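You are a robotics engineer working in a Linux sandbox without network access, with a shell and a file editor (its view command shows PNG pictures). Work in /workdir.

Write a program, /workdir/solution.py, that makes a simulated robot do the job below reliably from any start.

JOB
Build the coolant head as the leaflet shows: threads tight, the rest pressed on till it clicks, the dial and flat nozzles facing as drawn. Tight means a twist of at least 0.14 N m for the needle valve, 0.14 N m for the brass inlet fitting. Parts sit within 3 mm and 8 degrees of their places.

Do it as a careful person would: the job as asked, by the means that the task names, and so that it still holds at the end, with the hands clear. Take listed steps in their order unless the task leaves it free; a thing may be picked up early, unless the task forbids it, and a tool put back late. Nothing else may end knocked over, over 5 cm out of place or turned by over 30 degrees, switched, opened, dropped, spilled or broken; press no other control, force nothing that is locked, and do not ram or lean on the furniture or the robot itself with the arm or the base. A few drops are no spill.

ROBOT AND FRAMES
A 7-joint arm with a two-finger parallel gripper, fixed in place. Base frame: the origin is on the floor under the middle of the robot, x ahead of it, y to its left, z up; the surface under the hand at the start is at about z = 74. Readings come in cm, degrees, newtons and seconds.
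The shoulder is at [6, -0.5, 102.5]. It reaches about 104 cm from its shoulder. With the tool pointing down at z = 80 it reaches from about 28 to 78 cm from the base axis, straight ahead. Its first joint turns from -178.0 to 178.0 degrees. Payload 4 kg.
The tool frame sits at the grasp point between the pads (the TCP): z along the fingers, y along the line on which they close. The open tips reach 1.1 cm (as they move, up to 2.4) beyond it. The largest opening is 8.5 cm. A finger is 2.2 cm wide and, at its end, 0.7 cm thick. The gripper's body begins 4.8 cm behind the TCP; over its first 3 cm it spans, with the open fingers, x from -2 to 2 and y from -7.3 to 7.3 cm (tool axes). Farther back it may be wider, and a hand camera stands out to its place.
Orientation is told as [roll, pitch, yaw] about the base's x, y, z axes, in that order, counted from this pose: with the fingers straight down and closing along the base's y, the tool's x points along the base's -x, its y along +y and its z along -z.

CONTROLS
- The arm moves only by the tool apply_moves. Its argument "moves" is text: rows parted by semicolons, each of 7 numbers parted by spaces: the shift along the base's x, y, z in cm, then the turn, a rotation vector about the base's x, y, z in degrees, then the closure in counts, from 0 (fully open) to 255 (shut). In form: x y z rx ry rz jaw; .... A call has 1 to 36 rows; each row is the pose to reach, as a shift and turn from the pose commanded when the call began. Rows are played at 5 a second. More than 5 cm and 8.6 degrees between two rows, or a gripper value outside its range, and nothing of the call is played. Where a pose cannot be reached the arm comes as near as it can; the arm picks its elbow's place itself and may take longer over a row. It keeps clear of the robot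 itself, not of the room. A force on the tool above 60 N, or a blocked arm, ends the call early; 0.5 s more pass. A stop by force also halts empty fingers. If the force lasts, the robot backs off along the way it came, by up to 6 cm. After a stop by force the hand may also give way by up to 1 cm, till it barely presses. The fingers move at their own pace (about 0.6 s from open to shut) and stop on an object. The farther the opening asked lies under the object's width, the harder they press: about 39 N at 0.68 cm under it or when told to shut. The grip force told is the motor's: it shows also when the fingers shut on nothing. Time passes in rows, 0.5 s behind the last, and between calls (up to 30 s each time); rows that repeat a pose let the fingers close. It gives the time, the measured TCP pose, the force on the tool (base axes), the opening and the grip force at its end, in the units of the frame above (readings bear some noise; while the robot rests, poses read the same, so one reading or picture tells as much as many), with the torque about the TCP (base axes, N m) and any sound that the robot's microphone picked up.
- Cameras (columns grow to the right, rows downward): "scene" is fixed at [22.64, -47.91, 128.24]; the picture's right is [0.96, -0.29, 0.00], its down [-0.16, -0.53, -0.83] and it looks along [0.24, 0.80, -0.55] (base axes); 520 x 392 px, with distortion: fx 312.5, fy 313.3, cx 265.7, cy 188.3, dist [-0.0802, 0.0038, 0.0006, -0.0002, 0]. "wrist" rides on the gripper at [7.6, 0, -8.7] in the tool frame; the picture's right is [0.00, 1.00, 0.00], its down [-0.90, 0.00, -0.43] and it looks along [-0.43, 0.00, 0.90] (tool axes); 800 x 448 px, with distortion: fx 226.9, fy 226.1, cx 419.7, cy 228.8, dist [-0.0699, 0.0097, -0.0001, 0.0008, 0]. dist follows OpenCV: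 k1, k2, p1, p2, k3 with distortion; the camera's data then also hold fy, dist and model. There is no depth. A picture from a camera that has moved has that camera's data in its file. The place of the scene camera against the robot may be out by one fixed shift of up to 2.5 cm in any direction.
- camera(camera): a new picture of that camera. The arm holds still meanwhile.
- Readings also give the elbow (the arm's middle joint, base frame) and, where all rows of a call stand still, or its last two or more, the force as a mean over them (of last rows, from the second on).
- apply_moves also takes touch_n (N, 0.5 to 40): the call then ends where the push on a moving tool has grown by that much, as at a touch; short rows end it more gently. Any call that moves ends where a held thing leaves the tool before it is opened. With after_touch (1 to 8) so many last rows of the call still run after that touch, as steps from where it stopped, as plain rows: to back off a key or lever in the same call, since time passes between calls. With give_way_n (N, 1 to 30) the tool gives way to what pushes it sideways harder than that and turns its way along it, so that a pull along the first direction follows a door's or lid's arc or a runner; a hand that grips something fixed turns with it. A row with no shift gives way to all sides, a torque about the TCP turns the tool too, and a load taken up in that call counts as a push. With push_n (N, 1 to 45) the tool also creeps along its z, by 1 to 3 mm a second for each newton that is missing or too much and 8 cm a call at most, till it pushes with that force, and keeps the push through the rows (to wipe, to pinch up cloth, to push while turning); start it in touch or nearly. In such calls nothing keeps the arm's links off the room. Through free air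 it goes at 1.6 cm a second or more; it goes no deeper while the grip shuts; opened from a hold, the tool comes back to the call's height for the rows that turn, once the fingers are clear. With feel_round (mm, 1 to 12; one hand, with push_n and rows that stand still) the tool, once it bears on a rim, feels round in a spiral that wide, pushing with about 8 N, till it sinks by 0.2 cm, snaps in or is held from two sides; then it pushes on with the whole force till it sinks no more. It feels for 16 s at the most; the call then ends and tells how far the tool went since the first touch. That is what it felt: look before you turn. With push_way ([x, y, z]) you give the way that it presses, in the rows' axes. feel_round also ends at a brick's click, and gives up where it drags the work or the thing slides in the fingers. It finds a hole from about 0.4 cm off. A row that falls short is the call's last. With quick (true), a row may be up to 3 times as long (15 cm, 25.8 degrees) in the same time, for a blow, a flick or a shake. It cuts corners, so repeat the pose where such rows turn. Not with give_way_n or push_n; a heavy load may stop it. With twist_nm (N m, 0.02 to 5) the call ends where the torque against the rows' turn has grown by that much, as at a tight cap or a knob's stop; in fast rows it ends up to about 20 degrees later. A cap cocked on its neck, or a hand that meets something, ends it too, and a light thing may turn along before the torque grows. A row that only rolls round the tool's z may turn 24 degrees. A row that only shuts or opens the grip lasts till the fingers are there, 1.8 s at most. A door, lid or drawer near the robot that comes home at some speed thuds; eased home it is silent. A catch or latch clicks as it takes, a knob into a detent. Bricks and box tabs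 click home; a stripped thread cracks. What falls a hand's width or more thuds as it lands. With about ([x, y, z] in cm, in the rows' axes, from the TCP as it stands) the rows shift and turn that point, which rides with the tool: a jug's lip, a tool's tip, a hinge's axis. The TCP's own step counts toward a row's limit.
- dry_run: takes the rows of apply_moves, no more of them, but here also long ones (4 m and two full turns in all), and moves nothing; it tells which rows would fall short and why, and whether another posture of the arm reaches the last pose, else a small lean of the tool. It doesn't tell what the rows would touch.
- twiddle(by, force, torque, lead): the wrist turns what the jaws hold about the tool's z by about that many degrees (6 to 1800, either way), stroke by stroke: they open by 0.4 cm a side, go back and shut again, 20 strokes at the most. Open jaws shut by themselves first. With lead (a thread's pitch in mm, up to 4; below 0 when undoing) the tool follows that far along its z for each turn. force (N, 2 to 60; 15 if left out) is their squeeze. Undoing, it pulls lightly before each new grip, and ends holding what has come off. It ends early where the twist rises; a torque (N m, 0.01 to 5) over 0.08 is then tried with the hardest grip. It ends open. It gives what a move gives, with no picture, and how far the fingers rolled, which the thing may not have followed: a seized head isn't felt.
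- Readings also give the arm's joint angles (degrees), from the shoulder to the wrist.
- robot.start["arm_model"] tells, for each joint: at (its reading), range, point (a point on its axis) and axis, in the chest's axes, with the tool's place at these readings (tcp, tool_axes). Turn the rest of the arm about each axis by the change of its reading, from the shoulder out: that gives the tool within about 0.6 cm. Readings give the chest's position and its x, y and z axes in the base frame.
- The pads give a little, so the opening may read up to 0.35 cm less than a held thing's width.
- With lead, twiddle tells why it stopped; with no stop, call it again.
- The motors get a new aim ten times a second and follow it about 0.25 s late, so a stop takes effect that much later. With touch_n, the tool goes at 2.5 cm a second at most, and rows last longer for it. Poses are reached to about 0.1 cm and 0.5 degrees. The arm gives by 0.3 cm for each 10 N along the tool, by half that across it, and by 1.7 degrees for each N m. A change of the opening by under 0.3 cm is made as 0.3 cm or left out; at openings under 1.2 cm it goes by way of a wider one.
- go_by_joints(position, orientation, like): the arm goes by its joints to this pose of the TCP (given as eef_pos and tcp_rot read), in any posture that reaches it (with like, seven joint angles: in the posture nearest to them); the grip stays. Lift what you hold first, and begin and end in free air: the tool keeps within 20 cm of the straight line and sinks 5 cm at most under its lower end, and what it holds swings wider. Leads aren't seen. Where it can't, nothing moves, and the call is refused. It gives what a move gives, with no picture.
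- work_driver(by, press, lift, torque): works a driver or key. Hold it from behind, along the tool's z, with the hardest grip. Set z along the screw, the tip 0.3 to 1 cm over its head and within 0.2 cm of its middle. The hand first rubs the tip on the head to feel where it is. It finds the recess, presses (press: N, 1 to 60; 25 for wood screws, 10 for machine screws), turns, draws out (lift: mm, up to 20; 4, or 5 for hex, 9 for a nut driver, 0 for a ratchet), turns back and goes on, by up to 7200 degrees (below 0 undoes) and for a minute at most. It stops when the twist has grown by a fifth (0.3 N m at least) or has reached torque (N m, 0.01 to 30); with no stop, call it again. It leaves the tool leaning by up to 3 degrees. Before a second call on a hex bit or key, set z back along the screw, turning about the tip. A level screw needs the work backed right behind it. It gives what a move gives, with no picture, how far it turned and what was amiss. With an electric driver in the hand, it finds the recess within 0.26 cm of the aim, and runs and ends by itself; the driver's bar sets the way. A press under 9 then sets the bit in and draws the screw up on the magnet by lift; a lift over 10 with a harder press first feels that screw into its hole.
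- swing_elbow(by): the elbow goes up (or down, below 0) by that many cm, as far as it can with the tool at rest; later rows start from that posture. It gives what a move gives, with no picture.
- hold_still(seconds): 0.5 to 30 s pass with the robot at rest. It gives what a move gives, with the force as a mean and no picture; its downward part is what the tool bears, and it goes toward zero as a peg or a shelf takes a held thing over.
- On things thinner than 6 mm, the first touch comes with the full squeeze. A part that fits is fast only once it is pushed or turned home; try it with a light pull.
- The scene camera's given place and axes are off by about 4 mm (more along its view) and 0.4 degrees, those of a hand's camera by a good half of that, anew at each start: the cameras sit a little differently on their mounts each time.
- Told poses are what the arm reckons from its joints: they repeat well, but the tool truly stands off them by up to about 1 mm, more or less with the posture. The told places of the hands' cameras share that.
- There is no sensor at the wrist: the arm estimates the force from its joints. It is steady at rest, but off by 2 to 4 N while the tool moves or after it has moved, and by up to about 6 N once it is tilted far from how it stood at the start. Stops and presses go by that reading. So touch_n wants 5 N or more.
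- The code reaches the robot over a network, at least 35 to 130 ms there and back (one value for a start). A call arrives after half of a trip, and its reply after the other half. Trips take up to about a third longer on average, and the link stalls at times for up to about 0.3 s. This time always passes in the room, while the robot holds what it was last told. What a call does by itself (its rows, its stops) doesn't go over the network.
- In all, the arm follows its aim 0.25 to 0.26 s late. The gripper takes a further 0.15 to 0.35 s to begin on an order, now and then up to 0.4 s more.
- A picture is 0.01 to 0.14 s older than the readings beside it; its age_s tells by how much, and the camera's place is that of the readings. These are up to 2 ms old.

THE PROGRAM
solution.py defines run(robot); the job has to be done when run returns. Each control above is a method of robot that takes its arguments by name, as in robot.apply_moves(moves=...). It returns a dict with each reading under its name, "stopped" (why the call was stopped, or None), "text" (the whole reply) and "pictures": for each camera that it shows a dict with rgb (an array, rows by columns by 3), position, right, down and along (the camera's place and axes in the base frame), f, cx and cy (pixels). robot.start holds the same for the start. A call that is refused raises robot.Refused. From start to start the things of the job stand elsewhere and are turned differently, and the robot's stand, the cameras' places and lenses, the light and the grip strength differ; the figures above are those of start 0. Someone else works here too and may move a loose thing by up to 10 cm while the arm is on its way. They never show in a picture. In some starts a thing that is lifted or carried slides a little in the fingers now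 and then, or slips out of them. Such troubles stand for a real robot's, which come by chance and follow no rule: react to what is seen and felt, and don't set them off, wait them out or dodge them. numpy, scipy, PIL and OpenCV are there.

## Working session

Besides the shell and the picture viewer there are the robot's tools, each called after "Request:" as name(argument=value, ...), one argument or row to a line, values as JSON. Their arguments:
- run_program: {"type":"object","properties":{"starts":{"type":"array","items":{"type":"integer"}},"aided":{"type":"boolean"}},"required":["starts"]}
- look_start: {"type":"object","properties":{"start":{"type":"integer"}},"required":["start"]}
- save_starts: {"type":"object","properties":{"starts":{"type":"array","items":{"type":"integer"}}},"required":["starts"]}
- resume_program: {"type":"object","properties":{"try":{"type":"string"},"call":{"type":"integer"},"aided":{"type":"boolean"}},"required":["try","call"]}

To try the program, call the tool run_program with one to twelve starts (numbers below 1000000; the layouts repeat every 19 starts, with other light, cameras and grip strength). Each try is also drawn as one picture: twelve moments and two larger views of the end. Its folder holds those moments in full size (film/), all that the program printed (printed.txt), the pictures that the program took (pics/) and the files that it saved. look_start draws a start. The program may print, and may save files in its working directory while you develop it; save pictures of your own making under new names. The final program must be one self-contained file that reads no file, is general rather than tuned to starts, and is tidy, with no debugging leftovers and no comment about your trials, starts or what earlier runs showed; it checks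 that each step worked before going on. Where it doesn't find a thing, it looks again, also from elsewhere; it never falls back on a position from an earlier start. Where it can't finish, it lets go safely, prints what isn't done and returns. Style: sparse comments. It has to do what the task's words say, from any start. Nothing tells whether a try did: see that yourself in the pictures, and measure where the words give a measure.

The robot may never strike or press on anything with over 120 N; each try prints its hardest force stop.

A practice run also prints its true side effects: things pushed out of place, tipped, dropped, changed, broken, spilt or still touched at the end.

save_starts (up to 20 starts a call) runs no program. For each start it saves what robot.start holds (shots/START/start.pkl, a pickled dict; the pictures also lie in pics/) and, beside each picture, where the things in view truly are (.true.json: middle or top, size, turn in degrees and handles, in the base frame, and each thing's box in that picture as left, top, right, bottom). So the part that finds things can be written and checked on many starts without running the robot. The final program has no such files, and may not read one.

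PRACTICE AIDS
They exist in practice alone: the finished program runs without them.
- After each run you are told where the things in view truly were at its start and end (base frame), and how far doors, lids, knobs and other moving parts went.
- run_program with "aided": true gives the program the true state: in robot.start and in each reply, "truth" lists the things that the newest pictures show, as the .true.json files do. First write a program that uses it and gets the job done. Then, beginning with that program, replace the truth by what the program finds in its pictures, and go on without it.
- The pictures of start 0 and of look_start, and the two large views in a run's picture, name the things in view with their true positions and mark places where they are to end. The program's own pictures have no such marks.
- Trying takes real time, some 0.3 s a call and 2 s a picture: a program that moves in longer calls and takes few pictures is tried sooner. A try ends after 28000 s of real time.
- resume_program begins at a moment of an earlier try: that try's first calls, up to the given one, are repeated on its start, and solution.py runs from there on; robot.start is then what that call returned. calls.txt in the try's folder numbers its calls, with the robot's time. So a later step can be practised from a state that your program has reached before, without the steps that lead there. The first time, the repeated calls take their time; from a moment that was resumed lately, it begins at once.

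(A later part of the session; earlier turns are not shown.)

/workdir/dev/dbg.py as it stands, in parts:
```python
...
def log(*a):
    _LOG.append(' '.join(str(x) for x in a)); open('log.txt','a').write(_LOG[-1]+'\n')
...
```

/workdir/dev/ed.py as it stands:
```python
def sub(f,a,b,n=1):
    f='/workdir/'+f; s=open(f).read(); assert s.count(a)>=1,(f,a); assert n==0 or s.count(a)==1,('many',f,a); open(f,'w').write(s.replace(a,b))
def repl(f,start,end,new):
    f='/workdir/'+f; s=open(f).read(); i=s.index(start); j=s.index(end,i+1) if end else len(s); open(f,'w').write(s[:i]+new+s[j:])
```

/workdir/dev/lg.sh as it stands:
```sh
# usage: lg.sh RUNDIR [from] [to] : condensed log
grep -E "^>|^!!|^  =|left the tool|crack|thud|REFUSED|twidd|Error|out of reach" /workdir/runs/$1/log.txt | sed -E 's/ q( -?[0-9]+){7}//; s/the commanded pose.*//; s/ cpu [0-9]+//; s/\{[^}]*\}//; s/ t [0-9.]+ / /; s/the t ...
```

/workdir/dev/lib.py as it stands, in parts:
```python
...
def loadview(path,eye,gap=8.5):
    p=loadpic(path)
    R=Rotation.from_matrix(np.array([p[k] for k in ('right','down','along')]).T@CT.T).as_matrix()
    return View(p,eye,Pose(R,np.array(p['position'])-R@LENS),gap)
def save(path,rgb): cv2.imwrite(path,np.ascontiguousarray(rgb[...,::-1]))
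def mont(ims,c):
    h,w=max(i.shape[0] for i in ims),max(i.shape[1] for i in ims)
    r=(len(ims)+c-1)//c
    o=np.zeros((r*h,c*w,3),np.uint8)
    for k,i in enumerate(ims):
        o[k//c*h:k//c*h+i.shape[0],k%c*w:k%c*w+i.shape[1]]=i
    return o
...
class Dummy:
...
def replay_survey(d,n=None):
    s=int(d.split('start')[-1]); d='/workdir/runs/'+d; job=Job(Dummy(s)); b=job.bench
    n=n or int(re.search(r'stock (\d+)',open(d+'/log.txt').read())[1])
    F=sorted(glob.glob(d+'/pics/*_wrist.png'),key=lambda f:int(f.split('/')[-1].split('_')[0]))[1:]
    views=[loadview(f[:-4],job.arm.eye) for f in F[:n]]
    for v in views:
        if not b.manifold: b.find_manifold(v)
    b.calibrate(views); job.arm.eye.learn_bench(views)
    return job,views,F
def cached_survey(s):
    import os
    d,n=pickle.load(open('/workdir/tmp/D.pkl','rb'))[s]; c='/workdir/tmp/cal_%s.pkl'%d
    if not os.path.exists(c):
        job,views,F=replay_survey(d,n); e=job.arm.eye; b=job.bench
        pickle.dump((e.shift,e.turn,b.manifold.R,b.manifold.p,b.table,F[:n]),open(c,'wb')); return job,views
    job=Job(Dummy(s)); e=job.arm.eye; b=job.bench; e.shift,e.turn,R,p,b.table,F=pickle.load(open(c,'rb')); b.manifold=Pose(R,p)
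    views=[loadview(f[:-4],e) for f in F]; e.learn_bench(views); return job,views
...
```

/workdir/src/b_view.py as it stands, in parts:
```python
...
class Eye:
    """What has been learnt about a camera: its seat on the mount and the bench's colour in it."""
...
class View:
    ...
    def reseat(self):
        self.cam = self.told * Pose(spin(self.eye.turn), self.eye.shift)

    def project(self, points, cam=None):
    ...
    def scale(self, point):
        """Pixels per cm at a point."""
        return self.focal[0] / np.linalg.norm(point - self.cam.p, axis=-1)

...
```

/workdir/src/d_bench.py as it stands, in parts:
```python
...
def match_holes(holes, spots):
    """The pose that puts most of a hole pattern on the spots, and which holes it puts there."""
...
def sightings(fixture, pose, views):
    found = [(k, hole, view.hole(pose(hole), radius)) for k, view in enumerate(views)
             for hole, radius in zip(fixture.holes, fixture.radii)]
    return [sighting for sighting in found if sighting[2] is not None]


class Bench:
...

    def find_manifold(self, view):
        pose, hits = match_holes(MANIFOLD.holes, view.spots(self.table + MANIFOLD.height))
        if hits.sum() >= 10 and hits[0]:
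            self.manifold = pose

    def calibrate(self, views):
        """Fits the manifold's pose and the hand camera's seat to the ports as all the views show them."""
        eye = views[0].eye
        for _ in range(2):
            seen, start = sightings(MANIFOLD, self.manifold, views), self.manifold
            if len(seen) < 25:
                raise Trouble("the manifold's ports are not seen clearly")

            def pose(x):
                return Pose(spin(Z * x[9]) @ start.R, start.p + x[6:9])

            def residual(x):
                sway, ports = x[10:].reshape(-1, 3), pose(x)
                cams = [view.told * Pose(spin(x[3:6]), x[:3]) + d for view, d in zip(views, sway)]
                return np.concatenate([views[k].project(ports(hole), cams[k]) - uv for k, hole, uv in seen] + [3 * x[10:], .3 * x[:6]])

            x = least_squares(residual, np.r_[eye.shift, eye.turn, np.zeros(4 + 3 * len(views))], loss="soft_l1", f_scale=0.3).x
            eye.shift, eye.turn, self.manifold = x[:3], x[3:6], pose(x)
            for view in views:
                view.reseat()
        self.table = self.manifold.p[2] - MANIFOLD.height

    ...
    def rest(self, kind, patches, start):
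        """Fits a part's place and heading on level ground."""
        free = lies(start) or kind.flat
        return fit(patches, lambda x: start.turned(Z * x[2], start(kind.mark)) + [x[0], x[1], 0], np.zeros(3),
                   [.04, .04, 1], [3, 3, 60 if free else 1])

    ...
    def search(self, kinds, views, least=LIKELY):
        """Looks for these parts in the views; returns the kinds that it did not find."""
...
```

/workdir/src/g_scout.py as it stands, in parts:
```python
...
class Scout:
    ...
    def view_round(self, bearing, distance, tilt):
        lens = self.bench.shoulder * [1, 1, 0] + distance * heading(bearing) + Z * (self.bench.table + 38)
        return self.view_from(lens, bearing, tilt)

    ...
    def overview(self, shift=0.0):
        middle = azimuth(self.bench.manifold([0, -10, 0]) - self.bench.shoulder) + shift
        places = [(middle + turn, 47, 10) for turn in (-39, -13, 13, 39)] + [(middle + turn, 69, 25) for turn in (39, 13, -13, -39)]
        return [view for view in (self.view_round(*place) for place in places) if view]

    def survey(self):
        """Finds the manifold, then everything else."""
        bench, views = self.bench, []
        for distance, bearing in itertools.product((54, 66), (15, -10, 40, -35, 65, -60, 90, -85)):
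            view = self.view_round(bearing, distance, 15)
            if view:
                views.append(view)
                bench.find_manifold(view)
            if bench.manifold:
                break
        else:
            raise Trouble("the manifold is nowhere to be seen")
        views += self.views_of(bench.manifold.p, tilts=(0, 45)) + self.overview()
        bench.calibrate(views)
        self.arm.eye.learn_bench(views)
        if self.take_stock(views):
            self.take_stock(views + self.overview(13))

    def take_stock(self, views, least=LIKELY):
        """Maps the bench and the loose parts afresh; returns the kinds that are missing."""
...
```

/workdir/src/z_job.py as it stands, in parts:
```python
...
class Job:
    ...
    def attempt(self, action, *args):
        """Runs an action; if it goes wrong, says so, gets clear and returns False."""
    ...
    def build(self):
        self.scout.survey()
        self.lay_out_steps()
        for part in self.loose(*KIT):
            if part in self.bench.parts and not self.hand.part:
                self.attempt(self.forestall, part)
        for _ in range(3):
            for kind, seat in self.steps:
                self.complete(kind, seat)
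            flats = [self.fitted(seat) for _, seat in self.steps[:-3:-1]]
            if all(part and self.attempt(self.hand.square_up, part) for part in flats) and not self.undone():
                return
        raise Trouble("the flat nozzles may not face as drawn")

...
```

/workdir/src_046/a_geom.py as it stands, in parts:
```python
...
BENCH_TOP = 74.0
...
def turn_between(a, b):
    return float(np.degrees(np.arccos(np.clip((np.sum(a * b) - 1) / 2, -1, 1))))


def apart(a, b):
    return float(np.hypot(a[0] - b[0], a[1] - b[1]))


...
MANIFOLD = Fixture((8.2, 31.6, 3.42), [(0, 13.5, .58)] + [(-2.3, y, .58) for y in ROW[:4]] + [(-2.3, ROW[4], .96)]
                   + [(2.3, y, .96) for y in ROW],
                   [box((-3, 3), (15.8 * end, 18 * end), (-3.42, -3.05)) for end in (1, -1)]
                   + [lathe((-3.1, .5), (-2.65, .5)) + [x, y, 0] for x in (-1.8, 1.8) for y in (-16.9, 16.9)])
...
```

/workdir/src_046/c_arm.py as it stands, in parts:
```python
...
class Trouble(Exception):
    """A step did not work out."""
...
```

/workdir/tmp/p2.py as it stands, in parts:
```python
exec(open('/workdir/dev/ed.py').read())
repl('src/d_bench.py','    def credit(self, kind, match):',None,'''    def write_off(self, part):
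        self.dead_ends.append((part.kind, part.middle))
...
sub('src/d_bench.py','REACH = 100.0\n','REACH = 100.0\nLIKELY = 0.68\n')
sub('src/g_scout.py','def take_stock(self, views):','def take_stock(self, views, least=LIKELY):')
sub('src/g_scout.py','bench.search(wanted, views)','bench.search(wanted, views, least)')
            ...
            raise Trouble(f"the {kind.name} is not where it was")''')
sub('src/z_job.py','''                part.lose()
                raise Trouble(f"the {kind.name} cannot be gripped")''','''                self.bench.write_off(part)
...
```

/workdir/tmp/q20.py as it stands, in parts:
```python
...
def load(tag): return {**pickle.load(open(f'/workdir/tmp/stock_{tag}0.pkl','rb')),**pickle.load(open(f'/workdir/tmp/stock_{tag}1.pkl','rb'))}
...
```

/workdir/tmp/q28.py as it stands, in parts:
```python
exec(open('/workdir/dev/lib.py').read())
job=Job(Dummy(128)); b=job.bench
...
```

View /workdir/tmp/a.png

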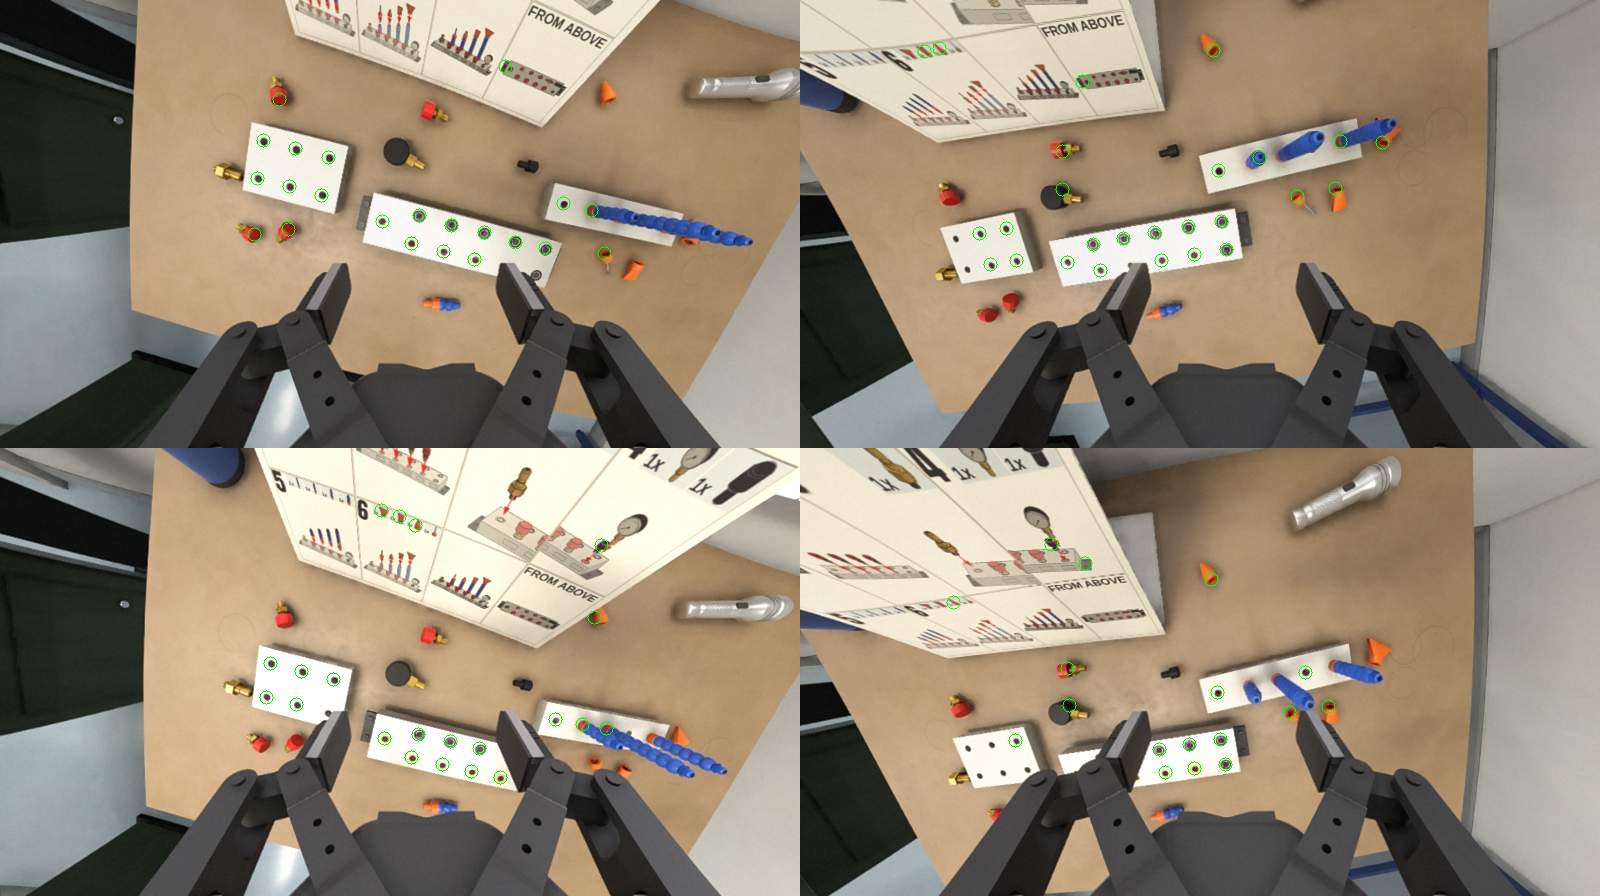

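```bash
cd /workdir; python3 - <<'E'
exec(open('/workdir/dev/ed.py').read())
repl('src/d_bench.py','    def find_manifold(self, view):','    def calibrate(self, views):','''    def find_manifold(self, views):
        """The manifold's pose if one view shows most of its ports, the inlet among them, and all together show the rest."""
        spots = [view.spots(self.table + MANIFOLD.height) for view in views]
        for pose, hits in (match_holes(MANIFOLD.holes, own) for own in spots):
            if hits.sum() >= 7 and hits[0]:
                miss = np.linalg.norm(pose(MANIFOLD.holes)[:, None] - np.vstack(spots), axis=-1).min(1)
                if (miss < 0.7).sum() >= 10:
                    return pose
        return None

''')
repl('src/g_scout.py','    def survey(self):','        else:\n            raise Trouble("the manifold is nowhere','''    def survey(self, shift):
        """Finds the manifold, then everything else."""
        bench, views = self.bench, []
        for distance, bearing in itertools.product((54, 46, 66), (15, -10, 40, -35, 65, -60, 90, -85)):
            view = self.view_round(bearing + shift, distance, 15)
            if view:
                views.append(view)
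                bench.manifold = bench.find_manifold(views)
                if bench.manifold:
                    break
''')
sub('src/g_scout.py','''tilts=(0, 45)) + self.overview()''','''tilts=(0, 45)) + self.overview(shift)''')
sub('src/g_scout.py','''self.take_stock(views + self.overview(13))''','''self.take_stock(views + self.overview(shift + 13))''')
sub('src/z_job.py','''        self.scout.survey()
''','''        if not any(self.attempt(self.scout.survey, shift) for shift in (0, -8, 8)):
            raise Trouble("the bench could not be surveyed")
''')
sub('dev/lib.py','''    for v in views:
        if not b.manifold: b.find_manifold(v)
''','''    for k in range(len(views)):
        if not b.manifold: b.manifold=b.find_manifold(views[:k+1])
''')
E
cat > tmp/q29.py <<'E'
exec(open('/workdir/dev/lib.py').read())
D=pickle.load(open('/workdir/tmp/D.pkl','rb')); R=[]
for s in sorted(D)[int(sys.argv[1])::2]:
    job,views=cached_survey(s); b=job.bench; true=b.manifold; e=job.arm.eye
    n=len(sightings(MANIFOLD,true,views)); e.shift=e.turn=np.zeros(3); t=b.table; b.table=BENCH_TOP
    for v in views: v.reseat()
    first=next((k for k in range(len(views)) if b.find_manifold(views[:k+1])),None); p=b.find_manifold(views[:first+1])
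    n0=len(sightings(MANIFOLD,p,views))
    wrong=sum(1 for v in views for q in [b.find_manifold([v]+views[:0])] if q and apart(q.p,true.p)>1.5)
    R.append((s,first,apart(p.p,true.p),turn_between(p.R,true.R),n0,n,wrong,t))
R=np.array(R); print(R.min(0),R.max(0),np.median(R,0),sep='\n')
if sys.argv[1]=='0':
    job=Job(Dummy(128)); b=job.bench; F=sorted(glob.glob('/workdir/runs/051_start128/pics/*_wrist.png'))[1:]; V=[loadview(f[:-4],job.arm.eye) for f in F]
    print([q and q.p for q in (b.find_manifold(V[:k]) for k in (1,2,3))])
E
export OMP_NUM_THREADS=1 OPENBLAS_NUM_THREADS=1; (timeout 560 python3 tmp/q29.py 0 & timeout 560 python3 tmp/q29.py 1; wait); sh dev/sm.sh 051
```

```text
[38.    0.    0.1   0.   87.   89.    0.   73.91]
[110.     1.     0.72   0.43 115.   115.     0.    74.06]
[ 74.     0.     0.23   0.03 106.   106.     0.    74.01]
[ 19.     0.     0.03   0.   100.   100.     0.    73.96]
[111.     1.     0.77   0.75 115.   116.     0.    74.11]
[ 74.     0.     0.21   0.05 106.5  107.5    0.    74.01]
[None, array([51.74,  5.01, 77.42]), array([51.74,  5.01, 77.42])]
== 051_start126: the coolant head is built

== 051_start127: the coolant head is built
2    the held thing left the tool;> find_again valve ;!! take the fingers missed the stub hose;!! take the stub hose is not where it was;> find_again stub hose ;
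== 051_start128: not done: needle valve, needle valve, needle valve, needle valve, inlet fitting, stopper, pressure gauge, stub hose, short hose, medium hose, long hose, needle nozzle, round nozzle, flat nozzle, fan nozzle
!! survey the manifold is nowhere to be seen;
== 051_start129: the coolant head is built
> move_aside stub hose G(r1.7 c0.0 t0 w6.8 o8.5 sq0);
== 051_start130: the coolant head is built

== 051_start131: the coolant head is built
the held thing left the tool;!! take the valve slipped out;> find_again valve ;!! insert the valve did not go into its seat;2    the held thing left the tool;> find_again needle nozzle ;> drag needle nozzle ;> find_again needle nozzle ;> drag needle nozzle ;> find_again needle nozzle ;> drag needle nozzle ;> find_again needle nozzle ;> drag needle nozzle ;> find_again needle nozzle ;
== 051_start132: the coolant head is built

== 051_start133: the coolant head is built
!! insert the medium hose has shifted in the fingers;!! take the medium hose is not where it was;> find_again medium hose ;
```

```bash
cd /workdir; f=runs/051_start127/log.txt; n=$(grep -n "fingers missed" $f | head -1 | cut -d: -f1); sed -n "$((n-9)),$((n))p" $f | cut -c1-210; grep "refit.*stub" $f | cut -c1-150; grep "refit.*inlet" runs/047_start116/log.txt | cut -c1-150;  f=runs/047_start116/log.txt; n=$(grep -n "fingers missed" $f | head -1 | cut -d: -f1); sed -n "$((n-4)),$((n))p" $f | cut -c1-210; cat > tmp/q30.py <<'E'
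import glob,re,collections
C=collections.defaultdict(list)
for d in sorted(glob.glob('/workdir/runs/0[45]*_start*/log.txt')):
    L=open(d).read().split('\n')
    for i,l in enumerate(L):
        m=re.match(r'> take (.*?)  ?G\(r(\S+) c\S+ t(\d+) w(\S+) o\S+ sq0',l)
        if m:
            j=next(k for k in range(i+1,len(L)+1) if k==len(L) or L[k].startswith('> '))
            e=[x for x in L[i:j] if x.startswith('!!')]
            C[m[1].strip(),round(float(m[4]))].append((e[0][8:26] if e else '',d.split('/')[-2],m[2]))
for k in sorted(C): print(k,len(C[k]),[x for x in C[k] if x[0] and ('miss' in x[0] or 'met' in x[0])])
E
python3 tmp/q30.py
```

```text
   #427 go_by dq 1 t 1207.6 p 66.16 -26.67 86.47 q -11 57 6 53 20 71 -84 F -0.6 -1.0 -0.9 gap 7.48
   #428 go_by dq 1 t 1210.4 p 66.51 -33.51 81.68 q -11 65 14 49 20 67 -124 F -2.4 0.1 -0.4 gap 7.48
   #429 camera
  = refit 25 stub hose like 0.98 sight 1.00 mid [ 65.84 -34.64  75.05] moved [0.05 0.2  0.  ] turn 0.2 
   #430 apply 3r [0 0 0 0 0 0 125]  t 1212.5 p 66.52 -33.49 81.69 q -11 65 14 49 20 67 -124 F -2.4 0.0 -0.4 gap 4.4
   #431 apply 1r [0.05 0.2 0 0 0 -0.22 125]  t 1213.3 p 66.62 -33.3 81.71 q -11 65 14 48 20 68 -124 F -1.7 -0.5 -0.8 gap 4.4
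   #432 apply 9r [0 0 -4.5 0 0 0 125] {'touch_n': 8} t 1215.7 p 66.58 -33.28 77.2 q -11 68 14 49 20 64 -126 F -0.5 -2.2 0.2 gap 4.4
   #433 apply 3r [0 0 0 0 0 0 255]  t 1217.5 p 66.59 -33.28 77.22 q -11 68 14 49 20 64 -126 F -0.5 -2.2 0.2 gap 0.0
   #434 apply 3r [0 0 0 0 0 0 125]  t 1219.1 p 66.59 -33.28 77.22 q -11 68 14 49 20 64 -126 F -0.5 -2.2 0.2 gap 4.4
!! take the fingers missed the stub hose
  = refit 25 stub hose like 0.98 sight 1.00 mid [ 65.84 -34.64  75.05] moved [0.05 0.2  0.  ] turn 0.2 
  = refit 26 stub hose like 0.00 sight 0.00 mid [ 70.39 -39.31  75.05] moved [ 2.04 -4.77  0.  ] turn 83.7 
  = refit 27 stub hose like 0.98 sight 1.00 mid [ 71.15 -28.49  75.05] moved [0.04 0.03 0.  ] turn 0.3 
  = refit 14 inlet fitting like 0.97 sight 1.00 mid [69.52 33.58 75.3 ] moved [0.23 0.09 0.  ] turn 0.2 
  = refit 15 inlet fitting like 0.00 sight 0.73 mid [67.79 38.89 75.3 ] moved [-1.85  5.37  0.  ] turn 17.1 
  = refit 16 inlet fitting like 0.98 sight 1.00 mid [76.7 34.6 75.3] moved [ 0.05 -0.02  0.  ] turn 1.4 
  = refit 17 inlet fitting like 0.89 sight 1.00 mid [45.79 23.55 75.3 ] moved [ 0.69 -0.02  0.  ] turn 19.9 
  = refit 19 inlet fitting like 0.92 sight 0.54 mid [56.51 13.38 79.27] moved [-0.03 -0.03  0.  ] turn 1.8 
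   #252 apply 1r [0.25 0.1 0 -0.01 0.01 -0.21 27]  t 852.3 p 70.0 33.38 80.71 q 27 76 -4 16 4 88 134 F 1.6 -0.2 0.3 gap 7.63
   #253 apply 9r [0 0 -4.5 0 0 0 27] {'touch_n': 8} t 854.7 p 69.96 33.38 76.29 q 27 77 -5 21 5 82 134 F 0.6 0.6 0.8 gap 7.63
   #254 apply 3r [0 0 0 0 0 0 255]  t 857.1 p 70.0 33.4 76.4 q 27 78 -5 21 5 82 134 F 0.3 0.3 1.4 gap 0.0
   #255 apply 3r [0 0 0 0 0 0 27]  t 859.1 p 70.02 33.46 76.26 q 27 78 -5 20 4 82 134 F 0.2 0.6 0.7 gap 7.6
!! take the fingers missed the inlet fitting
('fan nozzle', 2) 4 []
('fan nozzle', 4) 22 []
('fan nozzle', 5) 2 [('the fingers missed', '042_start84', '3.7')]
('flat nozzle', 2) 21 []
('flat nozzle', 4) 4 []
('inlet fitting', 3) 22 []
('inlet fitting', 5) 24 [('the fingers missed', '047_start116', '0.5')]
('medium hose', 2) 1 []
('needle nozzle', 2) 15 []
('needle valve', 3) 47 []
('needle valve', 4) 55 []
('pressure gauge', 2) 3 []
('pressure gauge', 7) 16 []
('round nozzle', 2) 25 []
('round nozzle', 4) 2 []
('stopper', 2) 4 []
('stopper', 3) 18 [('the fingers missed', '043_start81', '0.2')]
('stub hose', 2) 4 []
('stub hose', 7) 24 []
```

```bash
cd /workdir; sh dev/lg.sh 051_start131 | grep -v "= route" | grep -A34 "> take needle nozzle" | head -44 | cut -c1-190; sh dev/lg.sh 051_start133 | grep -v "= route" | grep -B4 -A12 "has shifted" | cut -c1-190
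```

```text
> take needle nozzle G(r0.6 c0.0 t0 w2.1 o4.5 sq0)
 = refit 38 needle nozzle like 0.98 sight 0.87 moved [0.2 0.01 0. ] turn 1.1 
> lay_down
 #636 go_by dq 10 p 38.23 33.1 81.07 gap 0.0 stopped: the held thing left the tool; 
!! lay_down on the way, the held thing left the tool; 
> find_again needle nozzle 
> drag needle nozzle 
> find_again needle nozzle 
> drag needle nozzle 
 = push 6 lat 0.60 rad 2.68 dz -1.18 CLICK Fz -0.5 
> find_again needle nozzle 
> drag needle nozzle 
> find_again needle nozzle 
> drag needle nozzle 
> find_again needle nozzle 
> take needle nozzle G(r2.1 c0.1 t20 w2.4 o4.8 sq0)
 = refit 39 needle nozzle like 0.98 sight 0.87 moved [ 0. -0.01 0. ] turn 1.4 propped
> lay_down
> take needle nozzle G(r0.0 c1.5 t51 w2.1 o4.5 sq1)
 = refit 40 needle nozzle like 0.98 sight 0.87 moved [ 0.28 -0.21 0. ] turn 35.7 
 = refit 41 needle nozzle like 0.97 sight 0.88 moved [ 0.01 -0.05 0. ] turn 0.2 
 = inhand 42 needle nozzle like 0.79 -> 0.80 (0.81) lat 0.09 ax -0.02 turn 0.0
 = push 20 lat 0.02 rad 0.01 dz -0.63 CLICK Fz 0.4 sunk 0.89
 = letgo end [ 0.05 -0.05 -0.89]
> take round nozzle G(r1.2 c1.7 t45 w2.1 o3.7 sq1)
 = refit 43 round nozzle like 0.99 sight 0.99 moved [ 0.02 -0.09 -0. ] turn 0.3 
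 = inhand 44 round nozzle like 0.81 -> 0.83 (0.87) lat 0.15 ax -0.09 turn 0.0
 = push 20 lat -0.00 rad -0.03 dz -0.71 CLICK Fz 0.6 sunk 0.86
 = letgo end [ 0.01 -0.02 -0.86]
> take flat nozzle G(r0.0 c1.8 t57 w2.1 o4.5 sq1)
 = refit 45 flat nozzle like 0.99 sight 1.00 moved [ 0.06 -0.03 0. ] turn 0.3 
 = inhand 46 flat nozzle like 0.95 -> 0.95 (0.98) lat -0.00 ax 0.01 turn 0.0
 = push 20 lat -0.02 rad 0.01 dz -0.68 CLICK Fz 0.3 sunk 0.95
 = letgo end [ 0.12 -0.13 -0.95]
> square_up flat nozzle
 = refit 47 flat nozzle like 0.94 sight 0.75 moved [ 0.1 -0.15 0. ] turn 9.0 
> take fan nozzle G(r0.0 c1.8 t64 w2.1 o4.5 sq1)
 = refit 48 fan nozzle like 1.00 sight 0.99 moved [ 0.01 -0.08 0. ] turn 0.1 
 = inhand 49 fan nozzle like 0.75 -> 0.80 (0.87) lat 0.05 ax 0.29 turn 0.0
 = push 20 lat 0.02 rad 0.08 dz -0.65 Fz 1.6 sunk 0.48
 = push 20 feel lat 0.02 rad -0.02 dz -0.03 held Fz 1.2 sunk 0.47
 = push 32 lat -0.02 rad 0.03 dz -0.50 CLICK Fz 1.6 sunk 0.92
 = letgo end [ 0.13 0.08 -0.92]
> square_up fan nozzle
 = refit 26 medium hose like 0.96 sight 1.00 moved [ 0.05 -0.37 0. ] turn 2.4 
 = inhand 27 medium hose like 0.93 -> 0.97 (0.97) lat 0.17 ax -0.47 turn 0.3
 = push 10 feel lat 0.12 rad 0.54 dz -0.16 Fz -0.2 sunk 0.62
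 = inhand 28 medium hose like 0.83 -> 0.91 (0.96) lat -0.13 ax 0.95 turn 0.5
!! insert the medium hose has shifted in the fingers
> lay_down
> take medium hose G(r0.0 c0.6 t38 w2.0 o4.4 sq1)
 = leans 0.000 0.000 0.000
 = refit 29 medium hose like 0.00 sight 0.00 moved [ 8.56 0.94 -3. ] turn 157.7 
!! take the medium hose is not where it was
> find_again medium hose 
> take medium hose G(r1.3 c0.0 t0 w2.1 o3.7 sq0)
 = refit 30 medium hose like 0.98 sight 1.00 moved [-0.09 0.01 0. ] turn 0.2 
> lay_down
> take medium hose G(r0.0 c1.1 t51 w2.0 o4.4 sq1)
 = refit 31 medium hose like 0.98 sight 1.00 moved [-0.42 -0.27 -0. ] turn 0.4 
 = inhand 32 medium hose like 0.93 -> 0.96 (0.96) lat 0.04 ax 0.14 turn 0.6
```

```bash
cd /workdir; f=runs/051_start131/log.txt; n=$(grep -n "> drag needle" $f | head -1 | cut -d: -f1); sed -n "$n,\$p" $f | grep -E "^> |push_n|'touch_n': 5|refit" | head -24 | cut -c1-200; cat > tmp/q31.py <<'E'
exec(open('/workdir/dev/lib.py').read())
e=Eye(); F=sorted(glob.glob('/workdir/runs/051_start131/pics/*_wrist.png'),key=lambda f:int(f.split('/')[-1].split('_')[0]))
L=open('/workdir/runs/051_start131/log.txt').read().split('\n'); cams=[i for i,l in enumerate(L) if re.match(r' *#\d+ camera',l)]
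marks=[i for i,l in enumerate(L) if l.startswith('> find_again needle nozzle')]; ims=[]
p=np.array([float(x) for x in re.search(r'mid \[ *(\S+) +(\S+) +(\S+?) *\]',next(l for l in L if 'refit 39' in l)).groups()])
for row in (0,1):
  for m in marks:
    k=next(k for k,i in enumerate(cams) if i>m)+row; v=loadview(F[k+1][:-4],e); uv=v.project(p); s=300/(22*v.scale(p))
    ims.append(cv2.warpAffine(v.rgb,np.array([[s,0,150-s*uv[0]],[0,s,150-s*uv[1]]]),(300,300),flags=cv2.INTER_CUBIC))
save('/workdir/tmp/a.png',mont(ims,5))
E
python3 tmp/q31.py
```

```text
> drag needle nozzle    cpu 78
   #654 apply 18r [0 0 -1.8 0 0 0 206] {'touch_n': 5} t 1664.0 p 44.47 24.96 77.52 q 71 47 23 112 39 30 -126 F 1.4 -1.3 -0.5 gap 1.64
> find_again needle nozzle  cpu 78
> drag needle nozzle    cpu 80
   #675 apply 18r [0 0 -1.8 0 0 -0 218] {'touch_n': 5} t 1710.3 p 44.84 24.62 77.82 q 52 41 10 109 27 30 -104 F 0.2 -1.1 1.6 gap 1.28 stopped in row 18: the force on the tool changed by as much as was
   #676 apply 29r [-2.81 1.06 0 0 0 0 218] {'push_n': 6, 'push_way': [0, 0, -1]} t 1716.7 p 42.31 25.68 76.63 q 57 42 12 112 28 27 -109 F 3.3 0.3 5.0 gap 1.28
> find_again needle nozzle  cpu 80
> drag needle nozzle    cpu 82
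   #699 apply 18r [0 0 -1.8 0 0 0 206] {'touch_n': 5} t 1764.1 p 44.73 24.68 77.62 q 53 41 11 111 28 27 -103 F 1.4 -1.9 1.0 gap 1.6
> find_again needle nozzle  cpu 82
> drag needle nozzle    cpu 84
   #721 apply 18r [0 0 -1.8 0 0 0 206] {'touch_n': 5} t 1811.1 p 44.28 25.02 77.55 q 72 47 23 113 42 28 -127 F 0.0 -1.2 -0.9 gap 1.6
> find_again needle nozzle  cpu 84
> take needle nozzle  G(r2.1 c0.1 t20 w2.4 o4.8 sq0) cpu 86
  = refit 39 needle nozzle like 0.98 sight 0.87 mid [44.63 24.81 74.69] moved [ 0.   -0.01  0.  ] turn 1.4 propped
> lay_down cpu 87
> take needle nozzle  G(r0.0 c1.5 t51 w2.1 o4.5 sq1) cpu 87
  = refit 40 needle nozzle like 0.98 sight 0.87 mid [37.97 32.53 74.69] moved [ 0.28 -0.21  0.  ] turn 35.7 
  = refit 41 needle nozzle like 0.97 sight 0.88 mid [37.98 32.48 74.69] moved [ 0.01 -0.05  0.  ] turn 0.2 
> insert  cpu 89
   #794 apply 12r [0 0 0 0 0 0 255] {'push_n': 20, 'push_way': [0, 0, -1]} t 1949.3 p 52.07 33.08 82.61 q 62 55 2 119 115 61 6 F -3.8 -3.8 16.3 gap 2.04 heard: snap
> take round nozzle  G(r1.2 c1.7 t45 w2.1 o3.7 sq1) cpu 90
  = refit 43 round nozzle like 0.99 sight 0.99 mid [44.55  2.63 74.85] moved [ 0.02 -0.09 -0.  ] turn 0.3 
> insert  cpu 90
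```

View /workdir/tmp/a.png

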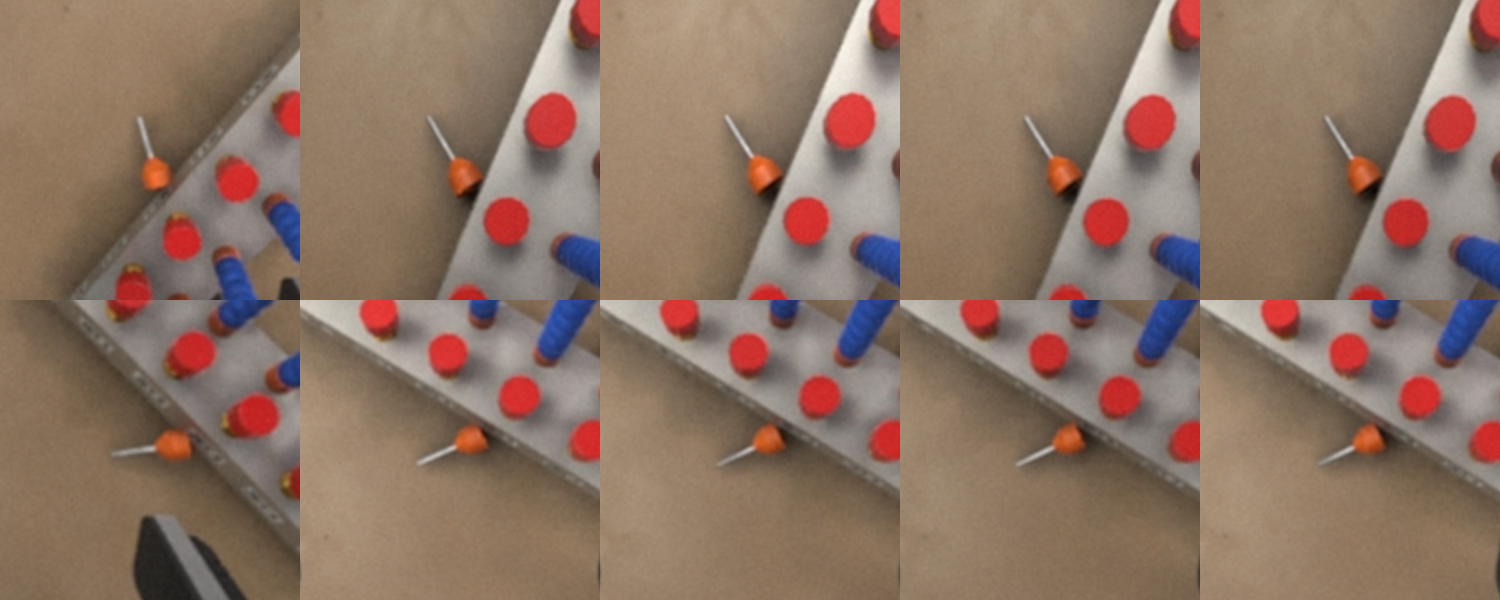

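```bash
cd /workdir && ls src dev && wc -l src/*.py && grep -n "def drag" -A75 src/h_hand.py
```

```text
dev:
base.py
cam.py
ctx.sh
dbg.py
e1.py
e10.py
e11.py
e12.py
e13.py
e14.py
e2.py
e3.py
e4.py
e5.py
e6.py
e60.py
e61.py
e7.py
e8.py
e9.py
ed.py
j1.py
last.sh
lg.sh
lib.py
mk.sh
ov.py
slips.py
sm.sh
xp.py

src:
a_geom.py
b_view.py
c_arm.py
d_bench.py
e_plan.py
f_grasp.py
g_scout.py
h_hand.py
z_job.py
   252 src/a_geom.py
   247 src/b_view.py
   166 src/c_arm.py
   352 src/d_bench.py
   110 src/e_plan.py
   242 src/f_grasp.py
   172 src/g_scout.py
   287 src/h_hand.py
   168 src/z_job.py
  1996 total
98:    def drag(self, part, start, end, gap):
99-        arm = self.arm
100-        self.planner.tried.append(start)
101-        self.pilot.travel(start + Z * HOVER, start, end, gap=gap)
102-        if self.lower(start + Z * 0.8) and not arm.slide(start - Z * 1.0, step=0.1, touch_n=5):
103-            self.push(6, between(arm.goal, arm.goal + (end.p - start.p), 0.18, 9))
104-            arm.fingers(gap and gap + 0.6)
105-        self.rise()
106-        part.lose()
107-
108-    def set_down_here(self):
109-        self.lower(self.arm.goal - Z * (self.arm.goal.p[2] - self.bench.table))
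110-        self.let_go(self.arm.gap + 1.6)
111-        self.rise()
112-
113-    def push(self, force, way=(), **options):
114-        self.arm.play([self.arm.goal] * 12 + list(way), push_n=force, push_way=[0, 0, -1], **options)
115-
116-    def over_seat(self, seat):
117-        """Brings the held part's end just over the mouth of its seat; returns how deep it can go from there."""
118-        arm, part, grip = self.arm, self.part, self.grip
119-        _, tool, depth = self.planner.seating(part, grip, seat)
120-        for _ in range(3):
121-            if not tool:
122-                break
123-            self.planner.tried.append(tool)
124-            self.pilot.travel(tool + Z * 2.5, tool - Z * depth)
125-            self.holding()
126-            if not self.as_planned():
127-                break
128-            self.planner.tried.pop()
129-            part.held = grip.held = self.scout.in_hand(part)
130-            pose = arm.pose * part.held
131-            upright = Pose(spin(Z * azimuth(pose.R[:, 0])), seat.p + Z * 0.6) * part.held.inv()
132-            if angle(pose.R[:, 2], Z) > 6 or abs(pose.p[2] - seat.p[2] - 2.5) > 0.5:
133-                _, tool, depth = self.planner.seating(part, grip, seat)
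134-            elif arm.slide(upright, step=0.5, touch_n=8):
135-                arm.slide(arm.goal + (seat.p + Z * 0.4 - (arm.pose * part.held).p))
136-                return depth
137-        raise Trouble(f"the {part.kind.name} cannot be put in as it is held")
138-
139-    def sunk(self, seat):
140-        self.holding()
141-        return seat.p[2] - (self.arm.pose * self.part.held).p[2]
142-
143-    def peck(self, seat, depth):
144-        """Tries the end at spots round its aim, lifting in between, and stays at the one where it sinks deepest."""
145-        arm, depths = self.arm, []
146-        spots = [arm.goal] + [arm.goal + 0.18 * spin(Z * turn) @ arm.goal.R[:, 1] for turn in (0, 60, -60, 120, -120, 180)]
147-        for k in range(len(spots) + 1):
148-            spot = spots[k if k < len(spots) else np.argmax(depths)]
149-            if k:
150-                arm.slide(arm.goal + Z * 0.4, spot, step=0.4)
151-            arm.slide(spot - Z * (0.4 + depth), step=0.15, touch_n=9)
152-            depths.append(self.sunk(seat))
153-            if depths[-1] > 0.45:
154-                return
155-
156-    def straighten(self, seat):
157-        """A hose that was dragged into its hole has swung between the pads; this brings its top back over the hole."""
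158-        arm = self.arm
159-        across = unit(np.cross(arm.goal.R[:, 1], Z))
160-        off = (seat.p - (arm.goal * self.part.held).p) @ across
161-        if abs(off) > 0.15:
162-            arm.slide(arm.goal + across * off, step=0.15, touch_n=8)
163-
164-    def enter(self, seat, spiral):
165-        """Lets the held part into its seat, and presses it home if the grip allows; False if it did not go in."""
166-        arm, part, kind = self.arm, self.part, self.part.kind
167-        depth = self.over_seat(seat)
168-        loose = min(depth, loose_depth(kind))
169-        arm.clicked = False
170-        if kind in PIVOTING:
171-            self.peck(seat, depth)
172-        else:
173-            arm.slide(arm.goal - Z * (0.4 + depth), step=0.2, touch_n=6)
```

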